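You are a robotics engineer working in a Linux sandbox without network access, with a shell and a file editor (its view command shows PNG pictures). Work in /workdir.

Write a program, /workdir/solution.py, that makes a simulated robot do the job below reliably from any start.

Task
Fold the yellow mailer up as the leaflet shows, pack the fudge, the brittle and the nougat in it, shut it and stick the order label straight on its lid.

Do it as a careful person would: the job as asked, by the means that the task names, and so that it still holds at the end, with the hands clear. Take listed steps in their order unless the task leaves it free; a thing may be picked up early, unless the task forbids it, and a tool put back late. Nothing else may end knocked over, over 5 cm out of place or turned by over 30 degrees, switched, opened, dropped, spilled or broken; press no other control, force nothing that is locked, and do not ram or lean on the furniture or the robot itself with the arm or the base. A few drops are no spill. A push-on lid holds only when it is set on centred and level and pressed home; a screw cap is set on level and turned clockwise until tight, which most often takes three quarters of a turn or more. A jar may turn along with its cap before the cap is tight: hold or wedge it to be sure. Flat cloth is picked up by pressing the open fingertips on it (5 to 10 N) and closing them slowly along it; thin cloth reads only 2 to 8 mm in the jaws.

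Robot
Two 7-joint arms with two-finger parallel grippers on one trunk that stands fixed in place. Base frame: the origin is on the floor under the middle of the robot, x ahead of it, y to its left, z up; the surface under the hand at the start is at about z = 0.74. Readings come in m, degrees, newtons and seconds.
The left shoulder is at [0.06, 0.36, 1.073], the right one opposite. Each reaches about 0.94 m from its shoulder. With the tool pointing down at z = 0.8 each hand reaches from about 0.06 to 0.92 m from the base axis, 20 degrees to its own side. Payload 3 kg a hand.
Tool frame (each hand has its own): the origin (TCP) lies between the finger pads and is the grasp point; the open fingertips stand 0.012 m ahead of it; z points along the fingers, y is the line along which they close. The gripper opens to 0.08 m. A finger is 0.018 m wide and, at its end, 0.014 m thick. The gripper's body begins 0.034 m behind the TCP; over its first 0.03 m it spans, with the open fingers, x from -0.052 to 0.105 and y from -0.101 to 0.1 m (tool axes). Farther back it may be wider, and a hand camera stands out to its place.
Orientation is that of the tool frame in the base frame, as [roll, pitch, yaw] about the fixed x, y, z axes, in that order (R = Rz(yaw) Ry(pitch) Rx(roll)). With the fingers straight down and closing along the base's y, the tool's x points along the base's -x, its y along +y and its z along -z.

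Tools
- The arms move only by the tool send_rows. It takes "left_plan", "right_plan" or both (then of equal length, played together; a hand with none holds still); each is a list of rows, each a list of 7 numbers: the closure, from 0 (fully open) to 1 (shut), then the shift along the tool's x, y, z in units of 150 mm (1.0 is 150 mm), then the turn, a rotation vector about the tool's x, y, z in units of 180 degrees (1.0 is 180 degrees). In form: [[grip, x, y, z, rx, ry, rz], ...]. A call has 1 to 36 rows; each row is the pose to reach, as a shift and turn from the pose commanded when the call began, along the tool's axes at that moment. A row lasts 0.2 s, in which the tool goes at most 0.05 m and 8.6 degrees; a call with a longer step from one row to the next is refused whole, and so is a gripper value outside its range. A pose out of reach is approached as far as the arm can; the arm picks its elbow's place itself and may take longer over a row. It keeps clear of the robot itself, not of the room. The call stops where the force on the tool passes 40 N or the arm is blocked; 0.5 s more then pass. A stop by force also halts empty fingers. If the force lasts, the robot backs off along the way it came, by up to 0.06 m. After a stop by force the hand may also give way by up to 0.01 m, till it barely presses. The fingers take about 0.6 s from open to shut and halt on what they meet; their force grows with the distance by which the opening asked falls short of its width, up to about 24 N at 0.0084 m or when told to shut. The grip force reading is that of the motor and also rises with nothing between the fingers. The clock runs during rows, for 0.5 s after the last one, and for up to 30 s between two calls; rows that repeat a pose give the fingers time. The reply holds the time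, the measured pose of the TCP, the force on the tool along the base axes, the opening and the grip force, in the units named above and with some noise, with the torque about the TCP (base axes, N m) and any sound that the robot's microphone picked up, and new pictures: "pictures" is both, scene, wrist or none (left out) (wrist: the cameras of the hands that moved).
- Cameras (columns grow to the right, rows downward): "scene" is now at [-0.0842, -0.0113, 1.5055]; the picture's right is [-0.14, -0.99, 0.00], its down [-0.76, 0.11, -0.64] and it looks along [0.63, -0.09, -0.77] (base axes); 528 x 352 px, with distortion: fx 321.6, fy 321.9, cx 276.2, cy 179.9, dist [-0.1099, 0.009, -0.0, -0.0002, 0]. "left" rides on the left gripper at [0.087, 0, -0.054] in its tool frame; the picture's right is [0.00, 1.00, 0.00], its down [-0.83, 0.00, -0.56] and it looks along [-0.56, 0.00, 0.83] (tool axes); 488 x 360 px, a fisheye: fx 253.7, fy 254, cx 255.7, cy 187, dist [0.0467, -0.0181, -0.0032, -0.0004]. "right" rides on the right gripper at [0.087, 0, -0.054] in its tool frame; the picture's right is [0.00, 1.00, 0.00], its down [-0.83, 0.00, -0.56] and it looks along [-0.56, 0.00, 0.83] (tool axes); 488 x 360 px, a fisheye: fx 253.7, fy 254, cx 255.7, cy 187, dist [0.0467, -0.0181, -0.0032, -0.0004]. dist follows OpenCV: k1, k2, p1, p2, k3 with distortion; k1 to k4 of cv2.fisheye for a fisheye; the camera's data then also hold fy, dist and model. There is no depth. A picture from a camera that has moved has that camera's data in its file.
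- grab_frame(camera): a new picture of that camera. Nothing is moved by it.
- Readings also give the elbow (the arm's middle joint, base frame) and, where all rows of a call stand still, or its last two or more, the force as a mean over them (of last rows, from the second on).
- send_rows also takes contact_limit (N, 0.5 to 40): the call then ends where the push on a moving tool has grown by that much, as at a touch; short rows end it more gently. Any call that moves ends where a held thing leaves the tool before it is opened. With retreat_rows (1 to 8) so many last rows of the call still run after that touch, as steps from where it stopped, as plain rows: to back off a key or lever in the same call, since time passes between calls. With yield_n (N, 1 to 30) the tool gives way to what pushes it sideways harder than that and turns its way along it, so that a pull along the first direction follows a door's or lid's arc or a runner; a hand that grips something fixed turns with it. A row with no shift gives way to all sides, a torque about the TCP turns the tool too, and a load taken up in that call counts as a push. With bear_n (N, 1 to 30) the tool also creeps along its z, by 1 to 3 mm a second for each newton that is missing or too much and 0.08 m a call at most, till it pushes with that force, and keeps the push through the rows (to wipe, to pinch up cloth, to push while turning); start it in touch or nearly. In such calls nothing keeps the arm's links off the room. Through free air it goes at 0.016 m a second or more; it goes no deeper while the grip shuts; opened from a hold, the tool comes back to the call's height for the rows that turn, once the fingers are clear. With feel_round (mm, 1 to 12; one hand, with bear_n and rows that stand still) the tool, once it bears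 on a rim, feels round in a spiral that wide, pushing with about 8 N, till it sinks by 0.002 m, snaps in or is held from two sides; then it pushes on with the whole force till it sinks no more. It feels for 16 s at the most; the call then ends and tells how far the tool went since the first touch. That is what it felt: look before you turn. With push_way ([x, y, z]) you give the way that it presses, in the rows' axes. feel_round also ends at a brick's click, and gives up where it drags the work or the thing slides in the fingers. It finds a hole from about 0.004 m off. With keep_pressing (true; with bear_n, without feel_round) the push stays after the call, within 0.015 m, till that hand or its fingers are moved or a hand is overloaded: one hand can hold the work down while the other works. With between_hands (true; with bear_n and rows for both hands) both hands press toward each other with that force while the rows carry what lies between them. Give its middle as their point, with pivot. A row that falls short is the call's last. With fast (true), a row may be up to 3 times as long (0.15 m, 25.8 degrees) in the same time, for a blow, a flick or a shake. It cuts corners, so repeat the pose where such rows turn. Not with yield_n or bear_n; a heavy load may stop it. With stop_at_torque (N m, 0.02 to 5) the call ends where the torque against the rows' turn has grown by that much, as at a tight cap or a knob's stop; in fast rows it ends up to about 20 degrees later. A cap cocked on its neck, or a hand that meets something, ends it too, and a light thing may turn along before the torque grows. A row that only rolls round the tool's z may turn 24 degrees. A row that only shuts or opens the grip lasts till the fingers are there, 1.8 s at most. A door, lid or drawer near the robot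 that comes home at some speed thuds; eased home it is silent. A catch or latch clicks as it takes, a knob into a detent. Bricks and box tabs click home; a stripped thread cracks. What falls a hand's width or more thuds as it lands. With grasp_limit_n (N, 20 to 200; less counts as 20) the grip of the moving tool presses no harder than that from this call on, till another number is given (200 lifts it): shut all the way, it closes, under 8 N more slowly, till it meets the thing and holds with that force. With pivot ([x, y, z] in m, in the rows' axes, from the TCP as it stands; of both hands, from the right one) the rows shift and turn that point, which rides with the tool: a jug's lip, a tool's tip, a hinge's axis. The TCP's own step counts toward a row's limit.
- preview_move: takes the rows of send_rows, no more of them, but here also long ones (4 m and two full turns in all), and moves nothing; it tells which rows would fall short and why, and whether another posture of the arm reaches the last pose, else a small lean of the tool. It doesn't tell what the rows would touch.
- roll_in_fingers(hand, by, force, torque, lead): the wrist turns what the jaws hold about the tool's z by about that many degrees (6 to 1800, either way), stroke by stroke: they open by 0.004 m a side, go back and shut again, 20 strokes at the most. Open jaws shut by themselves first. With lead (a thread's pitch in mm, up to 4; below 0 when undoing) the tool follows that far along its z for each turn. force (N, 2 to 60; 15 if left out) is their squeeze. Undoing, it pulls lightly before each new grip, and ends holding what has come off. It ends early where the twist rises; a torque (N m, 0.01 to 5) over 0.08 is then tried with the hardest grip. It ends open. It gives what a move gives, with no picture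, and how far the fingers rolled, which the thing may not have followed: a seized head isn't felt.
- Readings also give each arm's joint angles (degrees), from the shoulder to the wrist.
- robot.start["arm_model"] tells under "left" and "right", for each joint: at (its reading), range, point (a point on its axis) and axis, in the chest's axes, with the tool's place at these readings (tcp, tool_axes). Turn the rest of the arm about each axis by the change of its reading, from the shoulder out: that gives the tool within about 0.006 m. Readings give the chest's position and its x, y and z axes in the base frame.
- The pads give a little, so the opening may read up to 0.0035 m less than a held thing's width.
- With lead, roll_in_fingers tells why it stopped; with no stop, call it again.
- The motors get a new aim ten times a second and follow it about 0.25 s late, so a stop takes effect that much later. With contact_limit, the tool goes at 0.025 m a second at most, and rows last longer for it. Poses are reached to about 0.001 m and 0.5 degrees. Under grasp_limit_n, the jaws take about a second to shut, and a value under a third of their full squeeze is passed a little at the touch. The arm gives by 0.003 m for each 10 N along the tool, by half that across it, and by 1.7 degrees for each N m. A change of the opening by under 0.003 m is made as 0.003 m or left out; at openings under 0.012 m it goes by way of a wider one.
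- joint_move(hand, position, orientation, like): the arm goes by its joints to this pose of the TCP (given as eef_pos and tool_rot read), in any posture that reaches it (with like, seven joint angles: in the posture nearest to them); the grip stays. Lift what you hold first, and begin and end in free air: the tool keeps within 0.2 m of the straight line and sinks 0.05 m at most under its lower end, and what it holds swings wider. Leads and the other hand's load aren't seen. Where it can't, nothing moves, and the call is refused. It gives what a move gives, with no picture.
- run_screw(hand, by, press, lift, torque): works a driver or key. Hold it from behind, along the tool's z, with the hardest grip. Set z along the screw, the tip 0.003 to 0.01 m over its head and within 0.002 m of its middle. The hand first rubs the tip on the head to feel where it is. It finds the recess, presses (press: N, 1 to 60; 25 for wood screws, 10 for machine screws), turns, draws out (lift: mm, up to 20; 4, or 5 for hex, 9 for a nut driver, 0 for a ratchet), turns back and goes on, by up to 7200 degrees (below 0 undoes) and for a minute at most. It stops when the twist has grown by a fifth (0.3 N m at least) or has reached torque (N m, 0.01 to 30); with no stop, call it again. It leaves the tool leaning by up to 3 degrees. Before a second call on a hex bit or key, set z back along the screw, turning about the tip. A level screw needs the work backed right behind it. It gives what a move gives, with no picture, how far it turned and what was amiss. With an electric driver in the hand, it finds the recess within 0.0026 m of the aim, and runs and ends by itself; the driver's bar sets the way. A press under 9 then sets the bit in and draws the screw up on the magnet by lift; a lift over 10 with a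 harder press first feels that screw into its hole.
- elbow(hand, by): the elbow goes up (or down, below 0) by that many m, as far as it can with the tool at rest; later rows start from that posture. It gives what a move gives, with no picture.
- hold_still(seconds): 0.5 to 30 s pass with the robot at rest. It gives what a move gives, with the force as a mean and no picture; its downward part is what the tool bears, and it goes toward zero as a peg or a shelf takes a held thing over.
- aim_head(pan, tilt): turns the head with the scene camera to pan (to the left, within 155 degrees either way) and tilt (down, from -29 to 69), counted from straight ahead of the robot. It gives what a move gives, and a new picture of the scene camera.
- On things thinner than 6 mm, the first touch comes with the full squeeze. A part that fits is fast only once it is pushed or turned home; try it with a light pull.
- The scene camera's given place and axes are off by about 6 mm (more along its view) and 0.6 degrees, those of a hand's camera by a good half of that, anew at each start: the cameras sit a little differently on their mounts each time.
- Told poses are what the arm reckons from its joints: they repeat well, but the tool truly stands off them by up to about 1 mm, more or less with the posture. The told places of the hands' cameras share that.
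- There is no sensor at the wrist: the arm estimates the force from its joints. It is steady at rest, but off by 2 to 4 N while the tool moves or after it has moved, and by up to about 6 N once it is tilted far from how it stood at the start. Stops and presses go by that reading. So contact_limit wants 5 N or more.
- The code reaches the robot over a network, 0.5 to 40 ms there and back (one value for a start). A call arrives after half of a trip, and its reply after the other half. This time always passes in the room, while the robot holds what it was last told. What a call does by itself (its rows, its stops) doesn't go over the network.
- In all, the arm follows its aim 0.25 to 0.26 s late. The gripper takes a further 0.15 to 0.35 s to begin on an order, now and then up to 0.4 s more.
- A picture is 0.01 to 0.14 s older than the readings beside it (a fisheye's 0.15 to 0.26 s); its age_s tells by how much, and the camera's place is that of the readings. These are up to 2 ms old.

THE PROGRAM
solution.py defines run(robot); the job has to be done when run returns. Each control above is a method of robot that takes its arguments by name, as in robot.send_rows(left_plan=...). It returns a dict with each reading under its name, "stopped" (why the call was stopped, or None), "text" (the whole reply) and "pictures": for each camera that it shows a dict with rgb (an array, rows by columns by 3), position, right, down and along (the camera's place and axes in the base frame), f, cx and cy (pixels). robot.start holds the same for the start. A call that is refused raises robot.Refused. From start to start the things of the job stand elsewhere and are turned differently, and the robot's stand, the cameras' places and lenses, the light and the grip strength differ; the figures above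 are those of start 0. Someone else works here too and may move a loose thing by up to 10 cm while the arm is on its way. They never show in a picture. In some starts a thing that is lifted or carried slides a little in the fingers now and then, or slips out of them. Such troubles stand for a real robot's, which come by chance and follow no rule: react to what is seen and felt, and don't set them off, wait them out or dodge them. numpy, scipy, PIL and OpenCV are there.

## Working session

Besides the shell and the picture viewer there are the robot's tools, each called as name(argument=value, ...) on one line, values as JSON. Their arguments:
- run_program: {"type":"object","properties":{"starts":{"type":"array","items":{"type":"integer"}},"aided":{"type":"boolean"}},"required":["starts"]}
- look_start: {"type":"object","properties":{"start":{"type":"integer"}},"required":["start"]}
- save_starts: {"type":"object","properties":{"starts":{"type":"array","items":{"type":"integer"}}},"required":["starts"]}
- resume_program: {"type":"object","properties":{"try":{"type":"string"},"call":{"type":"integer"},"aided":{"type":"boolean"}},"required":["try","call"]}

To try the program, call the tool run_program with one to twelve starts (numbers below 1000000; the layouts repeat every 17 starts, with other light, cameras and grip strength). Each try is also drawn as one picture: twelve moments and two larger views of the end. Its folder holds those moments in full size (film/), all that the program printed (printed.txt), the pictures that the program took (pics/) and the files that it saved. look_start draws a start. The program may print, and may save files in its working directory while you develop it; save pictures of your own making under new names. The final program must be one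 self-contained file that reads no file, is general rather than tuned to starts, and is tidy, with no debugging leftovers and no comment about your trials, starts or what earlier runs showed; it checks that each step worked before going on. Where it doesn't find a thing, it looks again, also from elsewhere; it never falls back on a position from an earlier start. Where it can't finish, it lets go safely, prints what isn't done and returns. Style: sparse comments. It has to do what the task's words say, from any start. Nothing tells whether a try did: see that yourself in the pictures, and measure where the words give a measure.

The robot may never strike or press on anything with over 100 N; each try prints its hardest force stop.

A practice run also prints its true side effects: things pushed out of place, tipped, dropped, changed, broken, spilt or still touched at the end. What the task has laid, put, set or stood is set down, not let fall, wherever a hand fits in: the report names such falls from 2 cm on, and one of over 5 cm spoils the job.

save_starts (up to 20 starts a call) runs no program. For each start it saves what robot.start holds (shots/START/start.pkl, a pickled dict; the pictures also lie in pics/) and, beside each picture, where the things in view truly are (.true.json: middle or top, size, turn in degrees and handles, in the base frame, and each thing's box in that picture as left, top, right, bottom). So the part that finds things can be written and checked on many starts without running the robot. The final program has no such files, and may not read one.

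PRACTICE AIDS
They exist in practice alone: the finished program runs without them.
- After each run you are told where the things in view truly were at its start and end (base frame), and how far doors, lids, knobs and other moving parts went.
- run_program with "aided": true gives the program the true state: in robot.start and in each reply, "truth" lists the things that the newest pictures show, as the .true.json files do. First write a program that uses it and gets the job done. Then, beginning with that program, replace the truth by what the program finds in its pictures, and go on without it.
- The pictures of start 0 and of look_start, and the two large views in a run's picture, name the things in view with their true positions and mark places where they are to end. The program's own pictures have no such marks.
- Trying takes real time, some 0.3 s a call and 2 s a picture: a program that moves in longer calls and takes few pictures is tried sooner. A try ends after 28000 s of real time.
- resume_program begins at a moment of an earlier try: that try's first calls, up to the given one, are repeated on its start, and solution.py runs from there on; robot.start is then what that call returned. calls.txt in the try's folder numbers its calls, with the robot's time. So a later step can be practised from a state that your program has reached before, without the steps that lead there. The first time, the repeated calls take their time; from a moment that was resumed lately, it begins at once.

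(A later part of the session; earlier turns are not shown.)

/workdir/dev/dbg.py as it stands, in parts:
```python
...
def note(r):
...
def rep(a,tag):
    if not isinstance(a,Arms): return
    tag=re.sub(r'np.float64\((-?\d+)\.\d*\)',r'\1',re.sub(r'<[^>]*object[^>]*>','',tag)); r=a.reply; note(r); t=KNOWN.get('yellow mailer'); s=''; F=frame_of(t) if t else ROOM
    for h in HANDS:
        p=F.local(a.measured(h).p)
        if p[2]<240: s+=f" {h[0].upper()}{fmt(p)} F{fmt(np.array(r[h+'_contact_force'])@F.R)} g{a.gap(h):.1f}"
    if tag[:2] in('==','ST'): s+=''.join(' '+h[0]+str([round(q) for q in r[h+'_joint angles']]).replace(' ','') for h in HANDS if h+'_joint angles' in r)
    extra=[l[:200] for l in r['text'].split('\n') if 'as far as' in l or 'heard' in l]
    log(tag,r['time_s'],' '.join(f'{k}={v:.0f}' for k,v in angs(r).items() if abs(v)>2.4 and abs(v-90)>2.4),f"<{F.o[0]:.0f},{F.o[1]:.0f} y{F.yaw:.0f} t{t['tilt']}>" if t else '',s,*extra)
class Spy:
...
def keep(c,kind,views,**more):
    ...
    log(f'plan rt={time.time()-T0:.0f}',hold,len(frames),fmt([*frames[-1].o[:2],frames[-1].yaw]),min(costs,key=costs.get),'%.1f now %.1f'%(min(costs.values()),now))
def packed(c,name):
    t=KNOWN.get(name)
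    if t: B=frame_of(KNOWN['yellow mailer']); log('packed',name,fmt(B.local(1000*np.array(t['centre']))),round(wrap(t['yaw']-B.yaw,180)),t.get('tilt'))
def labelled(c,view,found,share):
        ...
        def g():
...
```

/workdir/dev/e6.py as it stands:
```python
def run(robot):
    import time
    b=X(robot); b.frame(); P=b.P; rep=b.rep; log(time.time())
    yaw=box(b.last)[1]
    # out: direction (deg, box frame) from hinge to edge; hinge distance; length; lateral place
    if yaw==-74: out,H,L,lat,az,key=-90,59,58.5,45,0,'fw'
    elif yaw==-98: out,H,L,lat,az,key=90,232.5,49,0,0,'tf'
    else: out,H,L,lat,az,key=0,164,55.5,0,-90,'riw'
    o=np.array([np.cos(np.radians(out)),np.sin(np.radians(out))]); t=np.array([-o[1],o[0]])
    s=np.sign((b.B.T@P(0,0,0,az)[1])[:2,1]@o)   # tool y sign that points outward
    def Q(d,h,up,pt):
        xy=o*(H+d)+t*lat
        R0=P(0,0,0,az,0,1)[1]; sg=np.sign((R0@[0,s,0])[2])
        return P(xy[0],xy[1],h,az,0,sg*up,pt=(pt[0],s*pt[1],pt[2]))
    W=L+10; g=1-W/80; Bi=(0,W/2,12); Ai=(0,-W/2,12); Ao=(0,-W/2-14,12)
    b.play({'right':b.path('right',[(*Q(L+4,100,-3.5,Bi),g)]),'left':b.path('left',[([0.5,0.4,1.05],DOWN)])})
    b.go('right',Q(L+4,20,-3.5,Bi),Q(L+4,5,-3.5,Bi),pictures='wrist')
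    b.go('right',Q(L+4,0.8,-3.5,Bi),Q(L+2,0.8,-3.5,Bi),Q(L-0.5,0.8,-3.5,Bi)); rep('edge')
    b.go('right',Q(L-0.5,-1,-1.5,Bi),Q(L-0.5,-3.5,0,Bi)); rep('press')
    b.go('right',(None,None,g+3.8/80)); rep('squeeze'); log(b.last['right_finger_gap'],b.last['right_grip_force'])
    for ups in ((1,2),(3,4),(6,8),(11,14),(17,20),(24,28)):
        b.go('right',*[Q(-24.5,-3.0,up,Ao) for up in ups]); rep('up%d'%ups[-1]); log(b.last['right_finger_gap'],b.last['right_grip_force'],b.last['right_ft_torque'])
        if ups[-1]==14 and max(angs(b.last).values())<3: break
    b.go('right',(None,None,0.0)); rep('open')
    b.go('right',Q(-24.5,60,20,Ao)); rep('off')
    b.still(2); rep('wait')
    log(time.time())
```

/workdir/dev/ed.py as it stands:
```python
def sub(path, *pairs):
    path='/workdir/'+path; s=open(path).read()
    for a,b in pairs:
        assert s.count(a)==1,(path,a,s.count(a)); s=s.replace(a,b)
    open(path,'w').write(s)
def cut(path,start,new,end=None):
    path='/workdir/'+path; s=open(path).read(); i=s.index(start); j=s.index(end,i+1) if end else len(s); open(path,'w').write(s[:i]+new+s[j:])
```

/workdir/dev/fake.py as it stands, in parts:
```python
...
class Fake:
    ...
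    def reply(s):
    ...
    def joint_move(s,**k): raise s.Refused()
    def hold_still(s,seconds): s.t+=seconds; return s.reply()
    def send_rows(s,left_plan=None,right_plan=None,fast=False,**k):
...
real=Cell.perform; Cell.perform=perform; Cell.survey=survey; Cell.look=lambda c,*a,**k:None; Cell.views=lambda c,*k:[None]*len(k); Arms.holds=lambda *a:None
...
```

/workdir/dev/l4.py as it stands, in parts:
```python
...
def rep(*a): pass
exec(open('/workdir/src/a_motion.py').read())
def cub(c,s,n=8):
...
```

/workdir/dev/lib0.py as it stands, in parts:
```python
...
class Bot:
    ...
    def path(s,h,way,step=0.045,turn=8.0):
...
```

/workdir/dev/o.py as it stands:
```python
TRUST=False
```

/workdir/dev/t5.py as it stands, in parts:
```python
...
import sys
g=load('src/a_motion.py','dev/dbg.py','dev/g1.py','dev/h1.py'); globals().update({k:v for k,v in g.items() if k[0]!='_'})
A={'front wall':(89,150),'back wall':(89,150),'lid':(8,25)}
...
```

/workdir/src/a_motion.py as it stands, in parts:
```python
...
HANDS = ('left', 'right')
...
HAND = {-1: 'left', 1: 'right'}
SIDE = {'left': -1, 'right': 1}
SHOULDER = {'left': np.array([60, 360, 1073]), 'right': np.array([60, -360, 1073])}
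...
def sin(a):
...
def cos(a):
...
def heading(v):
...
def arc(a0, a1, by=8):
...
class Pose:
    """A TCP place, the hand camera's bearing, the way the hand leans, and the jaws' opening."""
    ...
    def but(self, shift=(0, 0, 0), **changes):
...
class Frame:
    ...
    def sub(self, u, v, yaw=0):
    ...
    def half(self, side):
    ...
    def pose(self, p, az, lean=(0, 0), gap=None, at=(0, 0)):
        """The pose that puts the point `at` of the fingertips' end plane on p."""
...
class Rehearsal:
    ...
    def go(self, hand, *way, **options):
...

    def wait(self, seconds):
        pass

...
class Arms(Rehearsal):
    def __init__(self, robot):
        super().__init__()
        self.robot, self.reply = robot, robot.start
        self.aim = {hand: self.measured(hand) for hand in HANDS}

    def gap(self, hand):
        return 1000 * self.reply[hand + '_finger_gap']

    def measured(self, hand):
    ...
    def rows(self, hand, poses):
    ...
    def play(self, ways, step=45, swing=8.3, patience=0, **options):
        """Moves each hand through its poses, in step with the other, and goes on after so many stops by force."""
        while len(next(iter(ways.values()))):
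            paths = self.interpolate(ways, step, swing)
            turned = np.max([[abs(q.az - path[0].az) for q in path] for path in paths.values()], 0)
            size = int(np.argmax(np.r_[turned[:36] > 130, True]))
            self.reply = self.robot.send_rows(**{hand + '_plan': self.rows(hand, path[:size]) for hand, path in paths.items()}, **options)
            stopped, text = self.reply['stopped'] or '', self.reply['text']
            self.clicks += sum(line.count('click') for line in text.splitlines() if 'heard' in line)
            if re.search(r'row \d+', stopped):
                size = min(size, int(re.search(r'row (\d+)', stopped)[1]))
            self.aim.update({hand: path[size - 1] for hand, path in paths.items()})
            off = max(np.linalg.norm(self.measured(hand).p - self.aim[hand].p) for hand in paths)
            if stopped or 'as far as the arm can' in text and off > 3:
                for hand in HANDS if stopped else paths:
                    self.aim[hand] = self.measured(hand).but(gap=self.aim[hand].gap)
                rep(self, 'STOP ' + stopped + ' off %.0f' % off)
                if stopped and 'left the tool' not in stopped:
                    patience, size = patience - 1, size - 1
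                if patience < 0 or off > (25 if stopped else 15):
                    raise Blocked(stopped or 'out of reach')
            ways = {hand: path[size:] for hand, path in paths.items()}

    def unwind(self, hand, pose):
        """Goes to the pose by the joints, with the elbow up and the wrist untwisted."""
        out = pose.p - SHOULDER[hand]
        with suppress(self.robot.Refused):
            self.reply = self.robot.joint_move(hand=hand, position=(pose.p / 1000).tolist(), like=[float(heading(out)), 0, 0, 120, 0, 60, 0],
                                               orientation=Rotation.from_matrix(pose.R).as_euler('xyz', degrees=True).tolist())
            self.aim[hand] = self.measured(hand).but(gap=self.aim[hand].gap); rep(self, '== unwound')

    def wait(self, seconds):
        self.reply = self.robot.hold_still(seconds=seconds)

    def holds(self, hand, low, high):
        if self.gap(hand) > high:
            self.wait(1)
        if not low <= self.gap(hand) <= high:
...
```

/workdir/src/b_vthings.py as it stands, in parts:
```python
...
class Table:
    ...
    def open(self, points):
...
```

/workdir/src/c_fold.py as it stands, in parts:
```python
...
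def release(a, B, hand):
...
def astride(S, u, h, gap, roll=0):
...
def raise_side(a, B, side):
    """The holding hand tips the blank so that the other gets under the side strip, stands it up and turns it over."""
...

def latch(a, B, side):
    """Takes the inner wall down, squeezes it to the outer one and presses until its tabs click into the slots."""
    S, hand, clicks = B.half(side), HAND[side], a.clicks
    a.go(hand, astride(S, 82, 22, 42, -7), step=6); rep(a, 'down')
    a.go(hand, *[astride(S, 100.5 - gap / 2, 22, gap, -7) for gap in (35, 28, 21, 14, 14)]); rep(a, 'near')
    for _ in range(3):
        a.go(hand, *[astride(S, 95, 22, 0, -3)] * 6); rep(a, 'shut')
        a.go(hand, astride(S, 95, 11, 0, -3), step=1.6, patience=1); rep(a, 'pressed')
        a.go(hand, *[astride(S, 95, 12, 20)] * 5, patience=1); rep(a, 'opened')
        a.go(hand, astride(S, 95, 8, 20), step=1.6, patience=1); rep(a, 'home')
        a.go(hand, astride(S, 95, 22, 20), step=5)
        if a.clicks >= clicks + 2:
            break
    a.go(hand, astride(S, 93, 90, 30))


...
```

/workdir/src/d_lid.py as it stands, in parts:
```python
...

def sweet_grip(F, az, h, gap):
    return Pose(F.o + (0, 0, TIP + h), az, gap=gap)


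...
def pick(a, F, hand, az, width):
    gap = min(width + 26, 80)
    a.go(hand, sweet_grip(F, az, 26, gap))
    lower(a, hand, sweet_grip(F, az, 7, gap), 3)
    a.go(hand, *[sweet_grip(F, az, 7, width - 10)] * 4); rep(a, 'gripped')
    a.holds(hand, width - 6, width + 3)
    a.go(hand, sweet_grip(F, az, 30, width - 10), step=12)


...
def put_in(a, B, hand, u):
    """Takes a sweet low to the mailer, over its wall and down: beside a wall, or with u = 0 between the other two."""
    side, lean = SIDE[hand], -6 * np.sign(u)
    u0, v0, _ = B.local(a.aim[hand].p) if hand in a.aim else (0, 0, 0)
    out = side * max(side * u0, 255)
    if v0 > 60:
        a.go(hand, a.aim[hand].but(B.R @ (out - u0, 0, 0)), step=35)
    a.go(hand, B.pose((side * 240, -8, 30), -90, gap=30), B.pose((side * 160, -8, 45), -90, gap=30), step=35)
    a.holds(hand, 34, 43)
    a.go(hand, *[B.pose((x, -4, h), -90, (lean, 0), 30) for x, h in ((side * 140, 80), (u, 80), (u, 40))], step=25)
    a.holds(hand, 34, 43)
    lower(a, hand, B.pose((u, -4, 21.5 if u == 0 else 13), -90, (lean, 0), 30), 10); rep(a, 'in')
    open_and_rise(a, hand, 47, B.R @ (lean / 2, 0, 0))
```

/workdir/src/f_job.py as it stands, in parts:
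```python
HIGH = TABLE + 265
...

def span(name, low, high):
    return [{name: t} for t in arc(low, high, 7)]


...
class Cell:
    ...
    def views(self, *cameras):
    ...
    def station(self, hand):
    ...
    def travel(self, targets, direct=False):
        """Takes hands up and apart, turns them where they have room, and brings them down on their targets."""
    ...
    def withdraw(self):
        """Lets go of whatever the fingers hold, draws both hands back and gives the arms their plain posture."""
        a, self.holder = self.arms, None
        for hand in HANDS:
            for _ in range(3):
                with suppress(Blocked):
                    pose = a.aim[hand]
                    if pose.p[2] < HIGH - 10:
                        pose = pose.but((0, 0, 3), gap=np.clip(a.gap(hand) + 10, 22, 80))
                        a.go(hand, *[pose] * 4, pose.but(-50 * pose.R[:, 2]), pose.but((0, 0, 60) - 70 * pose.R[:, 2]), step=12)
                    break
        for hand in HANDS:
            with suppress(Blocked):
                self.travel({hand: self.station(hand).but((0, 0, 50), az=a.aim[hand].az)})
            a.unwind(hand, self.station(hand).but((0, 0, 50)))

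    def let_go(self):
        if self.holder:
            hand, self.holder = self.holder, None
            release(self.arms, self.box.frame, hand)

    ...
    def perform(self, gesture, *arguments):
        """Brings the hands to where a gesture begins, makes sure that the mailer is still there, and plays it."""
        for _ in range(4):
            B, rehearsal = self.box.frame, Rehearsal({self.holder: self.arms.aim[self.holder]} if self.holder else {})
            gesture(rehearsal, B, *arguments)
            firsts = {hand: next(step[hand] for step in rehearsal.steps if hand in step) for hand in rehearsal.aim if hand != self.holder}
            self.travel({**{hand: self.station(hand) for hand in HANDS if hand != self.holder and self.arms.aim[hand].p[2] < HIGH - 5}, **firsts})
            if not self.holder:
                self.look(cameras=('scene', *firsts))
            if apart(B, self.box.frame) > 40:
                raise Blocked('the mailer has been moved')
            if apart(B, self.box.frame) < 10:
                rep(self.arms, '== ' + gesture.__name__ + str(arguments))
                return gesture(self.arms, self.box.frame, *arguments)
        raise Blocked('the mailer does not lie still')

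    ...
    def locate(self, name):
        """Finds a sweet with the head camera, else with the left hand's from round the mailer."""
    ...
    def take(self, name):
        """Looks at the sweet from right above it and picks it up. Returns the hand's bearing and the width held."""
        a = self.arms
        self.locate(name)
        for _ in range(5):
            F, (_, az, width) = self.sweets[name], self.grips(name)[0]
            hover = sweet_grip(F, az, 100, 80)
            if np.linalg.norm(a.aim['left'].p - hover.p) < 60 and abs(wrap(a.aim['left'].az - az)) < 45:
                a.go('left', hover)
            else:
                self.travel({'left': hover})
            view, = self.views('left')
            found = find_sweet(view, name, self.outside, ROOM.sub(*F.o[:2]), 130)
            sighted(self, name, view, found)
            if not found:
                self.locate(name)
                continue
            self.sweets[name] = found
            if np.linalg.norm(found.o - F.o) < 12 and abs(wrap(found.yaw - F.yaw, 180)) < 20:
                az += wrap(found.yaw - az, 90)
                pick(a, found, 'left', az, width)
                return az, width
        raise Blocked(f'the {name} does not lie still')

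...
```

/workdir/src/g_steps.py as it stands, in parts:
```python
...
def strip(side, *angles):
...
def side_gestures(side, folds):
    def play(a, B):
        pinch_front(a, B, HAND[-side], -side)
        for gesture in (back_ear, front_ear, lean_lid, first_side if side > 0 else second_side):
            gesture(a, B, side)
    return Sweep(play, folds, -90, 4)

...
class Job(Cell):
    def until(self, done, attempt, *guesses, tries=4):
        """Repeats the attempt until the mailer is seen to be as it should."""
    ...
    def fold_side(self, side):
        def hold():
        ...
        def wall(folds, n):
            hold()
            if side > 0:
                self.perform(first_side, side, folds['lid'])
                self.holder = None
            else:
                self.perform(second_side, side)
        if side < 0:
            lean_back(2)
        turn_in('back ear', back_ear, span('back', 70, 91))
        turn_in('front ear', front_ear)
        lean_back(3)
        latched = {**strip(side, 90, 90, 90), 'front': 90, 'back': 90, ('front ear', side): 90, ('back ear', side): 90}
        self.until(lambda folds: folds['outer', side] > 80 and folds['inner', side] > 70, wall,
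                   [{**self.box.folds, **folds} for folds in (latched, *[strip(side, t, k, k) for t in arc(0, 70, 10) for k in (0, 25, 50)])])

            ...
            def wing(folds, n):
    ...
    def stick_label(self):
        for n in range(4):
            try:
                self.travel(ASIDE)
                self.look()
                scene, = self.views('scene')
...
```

```bash
cd /workdir; python - <<'E'
exec(open('dev/ed.py').read())
cut('src/c_fold.py','def latch(a, B, side):','''def regain_side(a, B, side, start):
    """Gets astride a side strip that is half folded, and stands it up again."""
    S, hand = B.half(side), HAND[side]

    def at(t):
        return astride(S, 98.3 - 20 * sin(t) + 45 * cos(t), 20 * cos(t) + 45 * sin(t), 56, min(90 - t, 28))
    a.go(hand, at(start).but(S.R @ (35, 0, 75)), at(start).but(S.R @ (10, 0, 20)))
    a.go(hand, *map(at, arc(start, 90, 5)), astride(S, 81, 47, 44), step=6); rep(a, 'regained')


def stand_side(a, B, side, folds):
    if folds['top', side] + folds['inner', side] > 50:
        regain_side(a, B, side, np.clip(folds['outer', side], 35, 80))
    else:
        raise_side(a, B, side)


def latch(a, B, side):
    """Squeezes the inner wall to the outer one under the palm, which drives its tabs into the slots as the jaws open."""
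    S, hand, clicks = B.half(side), HAND[side], a.clicks
    a.go(hand, astride(S, 82, 22, 42, -7), step=6); rep(a, 'down')
    a.go(hand, *[astride(S, 100.5 - gap / 2, 22, gap, -7) for gap in (35, 28, 21, 14, 14)]); rep(a, 'near')
    for h in (18.5, 17, 20, 18, 16):
        a.go(hand, *[astride(S, 94, 22, 14, -3)] * 2, astride(S, 94, h, 14, -3), step=2); rep(a, 'palm')
        a.go(hand, *[astride(S, 95, h, 0, -3)] * 6); rep(a, 'shut')
        a.go(hand, astride(S, 95, 12, 0, -3), step=1.6, patience=1); rep(a, 'pressed')
        a.go(hand, *[astride(S, 95, 12, 20, -3)] * 5, patience=1); rep(a, 'opened')
        a.go(hand, astride(S, 95, 9, 20), step=1.6, patience=1); rep(a, 'home')
        a.go(hand, astride(S, 95, 22, 20), step=5)
        if a.clicks >= clicks + 2:
            break
    a.go(hand, astride(S, 93, 90, 30))


def first_side(a, B, side, folds):
    """While the first wall latches, the holding hand props the back wall upright by the far wing."""
    other = HAND[-side]

    def prop(v, out=0):
        return B.half(-side).pose((122 + out, v, 130), 0, (30, 0), 0, at=(0, -13.3))
    stand_side(a, B, side, folds)
    release(a, B, other)
    a.go(other, prop(-60, 70), prop(115, 70), prop(115))
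    a.go(other, *[prop(46 - 70 * sin(folds['lid']))] * 2, step=8); rep(a, 'poked')
    latch(a, B, side)
    a.go(other, prop(80), prop(80, 70), prop(-40, 70))


def second_side(a, B, side, folds):
    stand_side(a, B, side, folds)
    latch(a, B, side)
''')
sub('src/g_steps.py',
("""        for gesture in (back_ear, front_ear, lean_lid, first_side if side > 0 else second_side):
            gesture(a, B, side)
""","""        for gesture in (back_ear, front_ear, lean_lid):
            gesture(a, B, side)
        (first_side if side > 0 else second_side)(a, B, side, {**folds, **strip(side, 0, 0, 0)})
"""),
("""            hold()
            if side > 0:
                self.perform(first_side, side, folds['lid'])
                self.holder = None
            else:
                self.perform(second_side, side)
""","""            hold()
            self.perform(first_side if side > 0 else second_side, side, folds)
            if side > 0:
                self.holder = None
            if self.arms.clicks == clicks:
                self.arms.wait(20)
"""),
("""        self.until(lambda folds: folds['outer', side] > 80 and folds['inner', side] > 70, wall,
""","""        clicks = self.arms.clicks
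        self.until(lambda folds: folds['outer', side] > 80 and self.arms.clicks > clicks, wall,
"""))
sub('src/a_motion.py',
("""            self.reply = self.robot.send_rows(**{hand + '_plan': self.rows(hand, path[:size]) for hand, path in paths.items()}, **options)
""","""            self.note(self.robot.send_rows(**{hand + '_plan': self.rows(hand, path[:size]) for hand, path in paths.items()}, **options))
"""),
("""            self.clicks += sum(line.count('click') for line in text.splitlines() if 'heard' in line)
""",""),
("""    def gap(self, hand):
""","""    def note(self, reply):
        self.reply = reply
        self.clicks += sum(line.count('click') for line in reply['text'].splitlines() if 'heard' in line)

    def twist(self, hand):
        return abs(self.reply[hand + '_joint angles'][2])

    def gap(self, hand):
"""),
("self.reply = self.robot.hold_still(seconds=seconds)","self.note(self.robot.hold_still(seconds=seconds))"))
cut('src/a_motion.py','    def unwind(self','''    def unwind(self, hand, pose):
        """Goes to the pose by the joints, with the elbow up and the wrist untwisted."""
        like = [float(SIDE[hand] * heading(pose.p - SHOULDER[hand])), -35, 0, 145, 0, 70, 0]
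        with suppress(self.robot.Refused):
            self.note(self.robot.joint_move(hand=hand, position=(pose.p / 1000).tolist(), like=like,
                                            orientation=Rotation.from_matrix(pose.R).as_euler('xyz', degrees=True).tolist()))
            self.aim[hand] = self.measured(hand).but(gap=self.aim[hand].gap); rep(self, '== unwound')

    def raise_elbow(self, hand):
        with suppress(self.robot.Refused):
            self.note(self.robot.elbow(hand=hand, by=0.3))
            self.aim[hand] = self.measured(hand).but(gap=self.aim[hand].gap); rep(self, '== elbow')

''','    def wait(self, seconds):\n        self.note')
sub('src/f_job.py',
("""def span(name""","""REST = {hand: Pose((400, -330 * SIDE[hand], 1040), -110 * SIDE[hand]) for hand in HANDS}


def span(name""" ),
("for hand in HANDS}\n\n\nREST","for hand in HANDS}\nREST"),
("""        for hand in HANDS:
            with suppress(Blocked):
                self.travel({hand: self.station(hand).but((0, 0, 50), az=a.aim[hand].az)})
            a.unwind(hand, self.station(hand).but((0, 0, 50)))
""","""        for hand in HANDS:
            with suppress(Blocked):
                self.travel({hand: REST[hand].but(az=a.aim[hand].az, gap=80)})
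            a.unwind(hand, REST[hand])
            a.raise_elbow(hand)

    def straighten(self, hands):
        \"\"\"Brings elbows that have drifted to the side back up.\"\"\"
        a = self.arms
        hands = [hand for hand in hands if a.twist(hand) > 28]
        self.travel({hand: REST[hand].but(gap=a.aim[hand].gap) for hand in hands})
        for hand in hands:
            a.raise_elbow(hand)
            if a.twist(hand) > 28:
                a.unwind(hand, REST[hand])
                a.raise_elbow(hand)
"""),
("""        for _ in range(4):
            B, rehearsal""","""        for n in range(4):
            B, rehearsal"""),
("""            self.travel({**{hand: self.station(hand) for hand in HANDS if hand != self.holder and self.arms.aim[hand].p[2] < HIGH - 5}, **firsts})
""","""            idle = {hand: self.station(hand) for hand in HANDS if hand != self.holder and hand not in firsts}
            self.travel({hand: pose for hand, pose in idle.items() if self.arms.aim[hand].p[2] < HIGH - 5})
            self.straighten([] if n else firsts)
            self.travel(firsts)
"""),
("""        a = self.arms
        self.locate(name)
""","""        a = self.arms
        self.straighten(['left'])
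        self.locate(name)
"""))
s=open('src/d_lid.py').read()
s=s.replace('width - 10','width - SQUEEZE').replace("gap=30), B.pose((side * 160, -8, 45), -90, gap=30)","gap=gap), B.pose((side * 160, -8, 45), -90, gap=gap)").replace("(lean, 0), 30)","(lean, 0), gap)")
s=s.replace("    side, lean = SIDE[hand], -6 * np.sign(u)\n","    side, lean, gap = SIDE[hand], -6 * np.sign(u), 40 - SQUEEZE\n").replace("def sweet_grip(","SQUEEZE = 4.5\n\n\ndef sweet_grip(")
open('src/d_lid.py','w').write(s)
sub('dev/dbg.py',("""g{a.gap(h):.1f}\"""","""g{a.gap(h):.1f}/{r[h+'_grip_force']:.0f}\""""),
("tag=re.sub(r'np","tag=re.sub(r'\\{.*\\}','',tag); tag=re.sub(r'np"),
("def packed(c,name):\n","def packed(c,name):\n    keep(c,'packed',c.views('left'),name=name)\n"))
E
sed -i 's/ g\[0-9.\]+\/\/g/ g[0-9.\\\/]+\/\/g/' lg; cat lg | tail -1 | cut -c230-; sed -n '/^def pick/,$p' src/d_lid.py; cat dev/fake.py | cut -c1-220
```

```text
; s/ degrees//g; s/short by //g; s/ rt=[0-9]+//; s/\/nan//g' | if [ -z "$P" ]; then sed -E 's/ g[0-9.\/]+//g; s/ ([LR])\[[^]]*\] F/ \1/g'; else cat; fi | cut -c1-${W:-190}
def pick(a, F, hand, az, width):
    gap = min(width + 26, 80)
    a.go(hand, sweet_grip(F, az, 26, gap))
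    lower(a, hand, sweet_grip(F, az, 7, gap), 3)
    a.go(hand, *[sweet_grip(F, az, 7, width - SQUEEZE)] * 4); rep(a, 'gripped')
    a.holds(hand, width - 6, width + 3)
    a.go(hand, sweet_grip(F, az, 30, width - SQUEEZE), step=12)


def set_down(a, F, hand, az, width):
    a.go(hand, sweet_grip(F, az, 30, width - SQUEEZE), step=35)
    a.holds(hand, width - 6, width + 3)
    lower(a, hand, sweet_grip(F, az, 7.5, width - SQUEEZE), 10); rep(a, 'down')
    open_and_rise(a, hand, min(width + 18, 80))


def put_in(a, B, hand, u):
    """Takes a sweet low to the mailer, over its wall and down: beside a wall, or with u = 0 between the other two."""
    side, lean, gap = SIDE[hand], -6 * np.sign(u), 40 - SQUEEZE
    u0, v0, _ = B.local(a.aim[hand].p) if hand in a.aim else (0, 0, 0)
    out = side * max(side * u0, 255)
    if v0 > 60:
        a.go(hand, a.aim[hand].but(B.R @ (out - u0, 0, 0)), step=35)
    a.go(hand, B.pose((side * 240, -8, 30), -90, gap=gap), B.pose((side * 160, -8, 45), -90, gap=gap), step=35)
    a.holds(hand, 34, 43)
    a.go(hand, *[B.pose((x, -4, h), -90, (lean, 0), gap) for x, h in ((side * 140, 80), (u, 80), (u, 40))], step=25)
    a.holds(hand, 34, 43)
    lower(a, hand, B.pose((u, -4, 21.5 if u == 0 else 13), -90, (lean, 0), gap), 10); rep(a, 'in')
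    open_and_rise(a, hand, 47, B.R @ (lean / 2, 0, 0))
"""Runs solution.py against a kinematic stand-in, with the looks answered from what each gesture should do."""
import sys,os,glob,pickle,time; sys.path.insert(0,'/workdir/dev'); import ik as K
os.makedirs('/tmp/fake',exist_ok=True); os.chdir('/tmp/fake')
exec(open('/workdir/solution.py').read())
S0=pickle.load(open('/workdir/shots/0/start.pkl','rb')); TAG=['']; WORST={}
class Fake:
    class Refused(Exception): pass
    def __init__(s):
        s.q={h:np.array(K.AM[h]['at'],float) for h in HANDS}; s.c={h:list(K.fk(h,s.q[h])[:2]) for h in HANDS}; s.t=0; s.g={h:.08 for h in HANDS}; s.start=s.reply()
    def reply(s):
        r=dict(stopped=None,text='',time_s=round(s.t,1))
        for h in HANDS: r.update({h+'_eef_pos':s.c[h][0],h+'_tool_rot':Rotation.from_matrix(s.c[h][1]).as_euler('xyz',degrees=True),h+'_finger_gap':s.g[h],h+'_contact_force':[0,0,0]})
        return r
    def joint_move(s,**k): raise s.Refused()
    def hold_still(s,seconds): s.t+=seconds; return s.reply()
    def send_rows(s,left_plan=None,right_plan=None,fast=False,**k):
        P={h:p for h,p in (('left',left_plan),('right',right_plan)) if p}; n=len(list(P.values())[0]); assert 1<=n<=36 and all(len(p)==n for p in P.values()); base=dict(s.c); m=3 if fast else 1
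        for i in range(n):
            for h in P:
                r=np.array(P[h][i]); p=base[h][0]+base[h][1]@r[1:4]*.15; R=base[h][1]@turn(r[4:]*180)
                assert np.linalg.norm(p-s.c[h][0])<.05*m and Rotation.from_matrix(s.c[h][1].T@R).magnitude()<np.radians(8.6*m),TAG
                s.c[h]=[p,R]; s.g[h]=.08*(1-r[0]); s.q[h],e=K.ik(h,s.q[h],p,R,3*m); w=WORST.setdefault(TAG[0],[0,(99,0),999]); w[0]=max(w[0],e); w[1]=min(w[1],K.margin(h,s.q[h]))
            pts=[]
            for h in HANDS:
                p,R,J,A=K.fk(h,s.q[h]); pts.append(np.array([J[3]+t*(J[5]-J[3]) for t in np.linspace(0,1,6)]+[p-R[:,2]*d for d in (.207,.13)]))
            w[2]=min(w[2],1000*np.linalg.norm(pts[0][:,None]-pts[1],axis=2).min())
        s.t+=.2*n+.5; return s.reply()
def rep(a,tag):
    if tag.startswith('=='): TAG[0]=tag[3:].split('(')[0]+' %d'%len(WORST)
def log(*a):
    if str(a[0]).startswith(('plan','Trace','BLOCK')): print(*a)
def survey(c):
    restore(c,{'folds':{},'mounts':{},**pickle.load(open(sys.argv[1],'rb'))}); c.travel(ASIDE,direct=True)
def perform(c,g,*k):
    real(c,g,*k); n=g.__name__; f=c.box.folds; s=k[0] if k else 0
    c.box=c.box.but(folds={'crack_front':{'front':90},'crack_back':{'back':28,'lid':8},'fold_back':{'back':88},'back_ear':{('back ear',s):72,**({'back':80} if s==1 else {})},'front_ear':{('front ear',s):83},'lean_lid':{'
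        'first_side':{**strip(s,90,90,90),'back':90},'second_side':strip(s,90,90,90),'squeeze_wing':{('wing',s):91},'bend_flap':{'flap':61,'lid':-14},'shut_lid':{'lid':91,'flap':88}}.get(n,{}))
real=Cell.perform; Cell.perform=perform; Cell.survey=survey; Cell.look=lambda c,*a,**k:None; Cell.views=lambda c,*k:[None]*len(k); Arms.holds=lambda *a:None
Cell.note_sweets=lambda *a:None; Cell.locate=lambda *a:None; keep=lambda *a,**k:None; find_label=lambda *a:None; fit_label=lambda v,f,h:(f,1)
real_take=Cell.take
def take(c,name):
    global find_sweet; find_sweet=lambda *a:c.sweets[name]; TAG[0]='take %s %d'%(name,len(WORST)); print(' ',name[0],fmt(c.sweets[name].o[:2]),fmt(c.grips(name)[0]),end=''); return real_take(c,name)
Cell.take=take
run(Fake())
for k,(e,m,d) in WORST.items():
    if len(sys.argv)>2 and (e>3 or m[0]<4 or d<135): print(f'  ! {k}: err {e:.0f} margin {m[0]:.0f} j{m[1]} arms {d:.0f}')
```

```bash
cd /workdir; python - <<'E'
exec(open('dev/ed.py').read())
sub('src/a_motion.py',("""            self.aim[hand] = self.measured(hand).but(gap=self.aim[hand].gap); rep(self, '== elbow')""","""            rep(self, '== elbow')"""))
sub('dev/fake.py',("h+'_contact_force':[0,0,0]}","h+'_contact_force':[0,0,0],h+'_joint angles':s.q[h]*(1,1,3,1,1,1,1),h+'_grip_force':9}"),
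("    def hold_still","    def elbow(s,**k): s.t+=1; return s.reply()\n    def hold_still"),
("real(c,g,*k); n=g.__name__;","real(c,g,*k); n=g.__name__; c.arms.clicks+=2*n.endswith('_side');"))
E
./mk dev/o.py; for n in 0 11; do (python dev/fake.py /workdir/runs/057_start$n/cell0.pkl x > /tmp/f$n.txt 2>&1 &) ; done; sleep 100; cat /tmp/f0.txt /tmp/f11.txt
```

```text
plan rt=3 None 11 [648,-94,13] ('left', 1) 0.0 now 10160.0
  n [636,234] [0.1,90,40]  b [561,168] [0.2,160,40]  f [444,135] [0.3,180,40]plan rt=8 ('left', -1) 18 [543,26,-89] None 0.0 now 10607.5
  f [540,475] [0.1,180,40]  b [435,415] [0.1,160,40]  n [675,415] [0.2,90,40]  ! turn_wing 32: err 62 margin 5 j5 arms 103
  ! turn_wing 36: err 79 margin 8 j6 arms 101
plan rt=3 None 9 [582,-13,14] ('left', 1) 0.0 now 10098.4
  f [450,294] [0.3,40,40]  n [699,177] [0.1,160,40]plan rt=8 ('left', -1) 18 [522,32,-88] None 0.0 now 10621.0
  f [630,415] [0.3,220,40]  b [783,306] [6.1,170,70]  b [705,400] [0.2,80,40]  n [690,520] [0.0,160,40]  ! turn_wing 33: err 105 margin 1 j5 arms 101
  ! turn_wing 37: err 94 margin 7 j5 arms 100
```

```bash
cd /workdir; ./mk; cp -r src /tmp/src_061
```

```text
(no output)
```

run_program(starts=[0,1,2,3,4,6,7,8,9,11,12,13], aided=true)

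```text
start 0: the program ran to its end; ended at 519 s after 353 calls; force stops 1, the hardest at 40 N; side effects: none; picture: runs/061_start0/film.png
truly, at the start (base frame, m): yellow mailer middle [0.667, -0.172, 0.741], turned 67.0 degrees; fudge middle [0.442, 0.135, 0.748], turned 175.0 degrees; yellow mailer inside top [0.663, -0.17, 0.743], turned 67.0 degrees; brittle middle [0.559, 0.17, 0.748], turned 162.0 degrees; nougat middle [0.637, 0.235, 0.748], turned 87.0 degrees; order label middle [0.476, -0.45, 0.815], turned -90.0 degrees; yellow mailer right inner wall middle [0.743, 0.006, 0.741], turned to 0.0 degrees (shut 90.0, open 0.0); yellow mailer right back ear middle [0.634, -0.026, 0.741], turned to 0.0 degrees (shut 90.0, open 0.0); yellow mailer right lid wing middle [0.547, -0.002, 0.741], turned to 0.0 degrees (shut 90.0, open 0.0); yellow mailer right wall top middle [0.73, -0.024, 0.741], turned to 0.0 degrees (shut 90.0, open 0.0); yellow mailer right outer wall middle [0.717, -0.054, 0.741], turned to -0.0 degrees (shut 90.0, open 0.0); label feeder middle [0.519, -0.45, 0.777], turned -90.0 degrees; yellow mailer left back ear middle [0.539, -0.249, 0.741], turned to 0.0 degrees (shut 90.0, open 0.0); yellow mailer left lid wing middle [0.461, -0.202, 0.741], turned to 0.0 degrees (shut 90.0, open 0.0); yellow mailer left wall top middle [0.603, -0.32, 0.741], turned to 0.0 degrees (shut 90.0, open 0.0); yellow mailer left inner wall middle [0.59, -0.349, 0.741], turned to 0.0 degrees (shut 90.0, open 0.0)
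truly, at the end (base frame, m): yellow mailer middle [0.545, 0.093, 0.741], turned -99.0 degrees; fudge middle [0.538, 0.475, 0.748], turned 175.0 degrees; yellow mailer inside top [0.549, 0.092, 0.743], turned -99.0 degrees; brittle middle [0.433, 0.416, 0.748], turned 162.0 degrees; nougat middle [0.688, 0.475, 0.748], turned 90.0 degrees; order label middle [0.476, -0.45, 0.815], turned -90.0 degrees; label feeder middle [0.519, -0.45, 0.777], turned -90.0 degrees; yellow mailer left front ear middle [0.491, 0.219, 0.77], turned to -32.1 degrees (shut 90.0, open 0.0); yellow mailer left inner wall middle [0.575, 0.284, 0.742], turned to 0.2 degrees (shut 90.0, open 0.0); yellow mailer left wall top middle [0.57, 0.252, 0.742], turned to -0.1 degrees (shut 90.0, open 0.0); yellow mailer left lid wing middle [0.629, 0.19, 0.859], turned to 0.0 degrees (shut 90.0, open 0.0); yellow mailer left outer wall middle [0.565, 0.219, 0.742], turned to 0.0 degrees (shut 90.0, open 0.0); yellow mailer left back ear middle [0.633, 0.201, 0.769], turned to -16.3 degrees (shut 90.0, open 0.0)
truly, parts that move: yellow mailer right inner wall turns from 90 (shut) to 0 (open) degrees: 0 at the start, 0 to 0 on the way, 0 at the end; yellow mailer right back ear turns from 90 (shut) to 0 (open) degrees: 0 at the start, -34.2 to 90.4 on the way, 44.8 at the end; yellow mailer right lid wing turns from 90 (shut) to 0 (open) degrees: 0 at the start, 0 to 0.1 on the way, 0.1 at the end; yellow mailer right wall top turns from 90 (shut) to 0 (open) degrees: 0 at the start, 0 to 0 on the way, 0 at the end; yellow mailer right outer wall turns from 90 (shut) to 0 (open) degrees: -0 at the start, -0 to 0.8 on the way, 0 at the end; yellow mailer left back ear turns from 90 (shut) to 0 (open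) degrees: 0 at the start, -34.2 to 0.1 on the way, -16.3 at the end; yellow mailer left lid wing turns from 90 (shut) to 0 (open) degrees: 0 at the start, 0 to 0 on the way, 0 at the end; yellow mailer left wall top turns from 90 (shut) to 0 (open) degrees: 0 at the start, -0.2 to 0 on the way, -0.1 at the end
Not done (the card does not stay folded): fold the side walls, pack the sweets, shut the mailer, stick the label on

start 1: the program ran to its end; ended at 338 s after 234 calls; force stops 3, the hardest at 40 N; side effects: none; picture: runs/061_start1/film.png
truly, at the start (base frame, m): yellow mailer middle [0.448, 0.045, 0.741], turned -98.0 degrees; fudge middle [0.524, 0.357, 0.748], turned -118.0 degrees; yellow mailer inside top [0.452, 0.044, 0.743], turned -98.0 degrees; brittle middle [0.658, 0.246, 0.748], turned -119.0 degrees; nougat middle [0.367, 0.327, 0.748], turned 128.0 degrees; order label middle [0.411, -0.335, 0.815], turned -90.0 degrees; yellow mailer left inner wall middle [0.474, 0.236, 0.741], turned to 0.0 degrees (shut 90.0, open 0.0); yellow mailer left wall top middle [0.47, 0.204, 0.741], turned to 0.0 degrees (shut 90.0, open 0.0); yellow mailer left outer wall middle [0.466, 0.172, 0.741], turned to -0.0 degrees (shut 90.0, open 0.0); yellow mailer left back ear middle [0.551, 0.153, 0.741], turned to 0.0 degrees (shut 90.0, open 0.0); yellow mailer right lid wing middle [0.609, -0.087, 0.741], turned to 0.0 degrees (shut 90.0, open 0.0); yellow mailer right back ear middle [0.519, -0.087, 0.741], turned to 0.0 degrees (shut 90.0, open 0.0); yellow mailer left front ear middle [0.378, 0.176, 0.741], turned to -0.0 degrees (shut 90.0, open 0.0); yellow mailer lid middle [0.622, 0.021, 0.741], turned to -0.0 degrees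 (shut 90.0, open 0.0); yellow mailer left lid wing middle [0.638, 0.129, 0.741], turned to 0.0 degrees (shut 90.0, open 0.0); yellow mailer tuck flap middle [0.705, 0.01, 0.741], turned to -0.0 degrees (shut 90.0, open 0.0)
truly, at the end (base frame, m): yellow mailer middle [0.516, 0.209, 0.777], turned -172.0 degrees; fudge middle [0.482, 0.446, 0.748], turned -118.0 degrees; yellow mailer inside top [0.517, 0.205, 0.775], turned -172.0 degrees; brittle middle [0.662, 0.4, 0.748], turned -120.0 degrees; nougat middle [0.367, 0.327, 0.748], turned 128.0 degrees; order label middle [0.411, -0.335, 0.815], turned -90.0 degrees; label feeder middle [0.454, -0.335, 0.777], turned -90.0 degrees; yellow mailer right front ear middle [0.394, 0.234, 0.842], turned to -30.0 degrees (shut 90.0, open 0.0); yellow mailer front wall middle [0.512, 0.238, 0.834], turned to 91.6 degrees (shut 90.0, open 0.0); yellow mailer left front ear middle [0.627, 0.265, 0.842], turned to -32.2 degrees (shut 90.0, open 0.0); yellow mailer right outer wall middle [0.389, 0.192, 0.777], turned to 0.1 degrees (shut 90.0, open 0.0); yellow mailer right wall top middle [0.357, 0.187, 0.777], turned to -0.1 degrees (shut 90.0, open 0.0); yellow mailer right inner wall middle [0.325, 0.183, 0.777], turned to -0.0 degrees (shut 90.0, open 0.0); yellow mailer left outer wall middle [0.643, 0.225, 0.777], turned to 0.4 degrees (shut 90.0, open 0.0)
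truly, parts that move: yellow mailer left inner wall turns from 90 (shut) to 0 (open) degrees: 0 at the start, -0.2 to 0.1 on the way, 0.1 at the end; yellow mailer left wall top turns from 90 (shut) to 0 (open) degrees: 0 at the start, -0.4 to 0 on the way, -0.1 at the end; yellow mailer left outer wall turns from 90 (shut) to 0 (open) degrees: -0 at the start, -0 to 0.8 on the way, 0.4 at the end; yellow mailer left back ear turns from 90 (shut) to 0 (open) degrees: 0 at the start, 0 to 0.1 on the way, 0.1 at the end; yellow mailer right lid wing turns from 90 (shut) to 0 (open) degrees: 0 at the start, 0 to 0.1 on the way, 0.1 at the end; yellow mailer right back ear turns from 90 (shut) to 0 (open) degrees: 0 at the start, 0 to 0.1 on the way, 0 at the end; yellow mailer left front ear turns from 90 (shut) to 0 (open) degrees: -0 at the start, -59.9 to -0 on the way, -32.2 at the end; yellow mailer lid turns from 90 (shut) to 0 (open) degrees: -0 at the start, -0 to 15.4 on the way, 2.6 at the end
Not done (the mailer is not in sight): fold the back wall, fold the side walls, pack the sweets, shut the mailer, stick the label on

start 2: the program ran to its end; ended at 553 s after 356 calls; force stops 2, the hardest at 40 N; side effects: none; picture: runs/061_start2/film.png
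truly, at the start (base frame, m): yellow mailer middle [0.526, -0.197, 0.741], turned -86.0 degrees; fudge middle [0.398, 0.11, 0.748], turned -161.0 degrees; yellow mailer inside top [0.53, -0.197, 0.743], turned -86.0 degrees; brittle middle [0.562, 0.176, 0.748], turned 29.0 degrees; nougat middle [0.71, 0.135, 0.748], turned -116.0 degrees; order label middle [0.62, -0.479, 0.815], turned -62.0 degrees; yellow mailer right front ear middle [0.448, -0.324, 0.741], turned to -0.0 degrees (shut 90.0, open 0.0); yellow mailer right outer wall middle [0.535, -0.325, 0.741], turned to -0.0 degrees (shut 90.0, open 0.0); yellow mailer front wall middle [0.438, -0.203, 0.741], turned to 0.0 degrees (shut 90.0, open 0.0); yellow mailer right wall top middle [0.537, -0.357, 0.741], turned to 0.0 degrees (shut 90.0, open 0.0); yellow mailer right inner wall middle [0.54, -0.39, 0.741], turned to 0.0 degrees (shut 90.0, open 0.0); yellow mailer left inner wall middle [0.512, -0.004, 0.741], turned to 0.0 degrees (shut 90.0, open 0.0); yellow mailer left wall top middle [0.515, -0.037, 0.741], turned to 0.0 degrees (shut 90.0, open 0.0); yellow mailer right back ear middle [0.622, -0.312, 0.741], turned to 0.0 degrees (shut 90.0, open 0.0); yellow mailer left outer wall middle [0.517, -0.069, 0.741], turned to -0.0 degrees (shut 90.0, open 0.0); yellow mailer back wall middle [0.615, -0.191, 0.741], turned to -0.0 degrees (shut 90.0, open 0.0)
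truly, at the end (base frame, m): yellow mailer middle [0.437, -0.093, 0.809], turned -55.0 degrees; fudge middle [0.406, 0.4, 0.748], turned -162.0 degrees; yellow mailer inside top [0.438, -0.092, 0.805], turned -55.0 degrees; brittle middle [0.527, 0.417, 0.748], turned 30.0 degrees; nougat middle [0.691, 0.461, 0.748], turned -116.0 degrees; order label middle [0.62, -0.479, 0.815], turned -62.0 degrees; label feeder middle [0.658, -0.459, 0.777], turned -62.0 degrees; yellow mailer right front ear middle [0.518, -0.157, 0.841], turned to 83.3 degrees (shut 90.0, open 0.0); yellow mailer right outer wall middle [0.523, -0.176, 0.805], turned to 50.3 degrees (shut 90.0, open 0.0); yellow mailer right wall top middle [0.555, -0.176, 0.804], turned to 47.0 degrees (shut 90.0, open 0.0); yellow mailer right inner wall middle [0.549, -0.146, 0.805], turned to 64.0 degrees (shut 90.0, open 0.0); yellow mailer right back ear middle [0.517, -0.155, 0.77], turned to 82.5 degrees (shut 90.0, open 0.0); yellow mailer front wall middle [0.462, -0.078, 0.87], turned to 85.8 degrees (shut 90.0, open 0.0)
truly, parts that move: yellow mailer right front ear turns from 90 (shut) to 0 (open) degrees: -0 at the start, -60.3 to 144.3 on the way, 83.3 at the end; yellow mailer right outer wall turns from 90 (shut) to 0 (open) degrees: -0 at the start, -0 to 90.5 on the way, 50.3 at the end; yellow mailer front wall turns from 90 (shut) to 0 (open) degrees: 0 at the start, 0 to 155.4 on the way, 85.8 at the end; yellow mailer right wall top turns from 90 (shut) to 0 (open) degrees: 0 at the start, 0 to 93.9 on the way, 47 at the end; yellow mailer right inner wall turns from 90 (shut) to 0 (open) degrees: 0 at the start, 0 to 111.1 on the way, 64 at the end; yellow mailer left inner wall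 turns from 90 (shut) to 0 (open) degrees: 0 at the start, 0 to 0.8 on the way, 0.8 at the end; yellow mailer left wall top turns from 90 (shut) to 0 (open) degrees: 0 at the start, -0.2 to 1 on the way, 1 at the end; yellow mailer right back ear turns from 90 (shut) to 0 (open) degrees: 0 at the start, -45.9 to 118.3 on the way, 82.5 at the end
Not done (the mailer is not in sight): fold the side walls, pack the sweets, shut the mailer, stick the label on

start 3: the program ran to its end; ended at 738 s after 486 calls; force stops 2, the hardest at 40 N; side effects: none; picture: runs/061_start3/film.png
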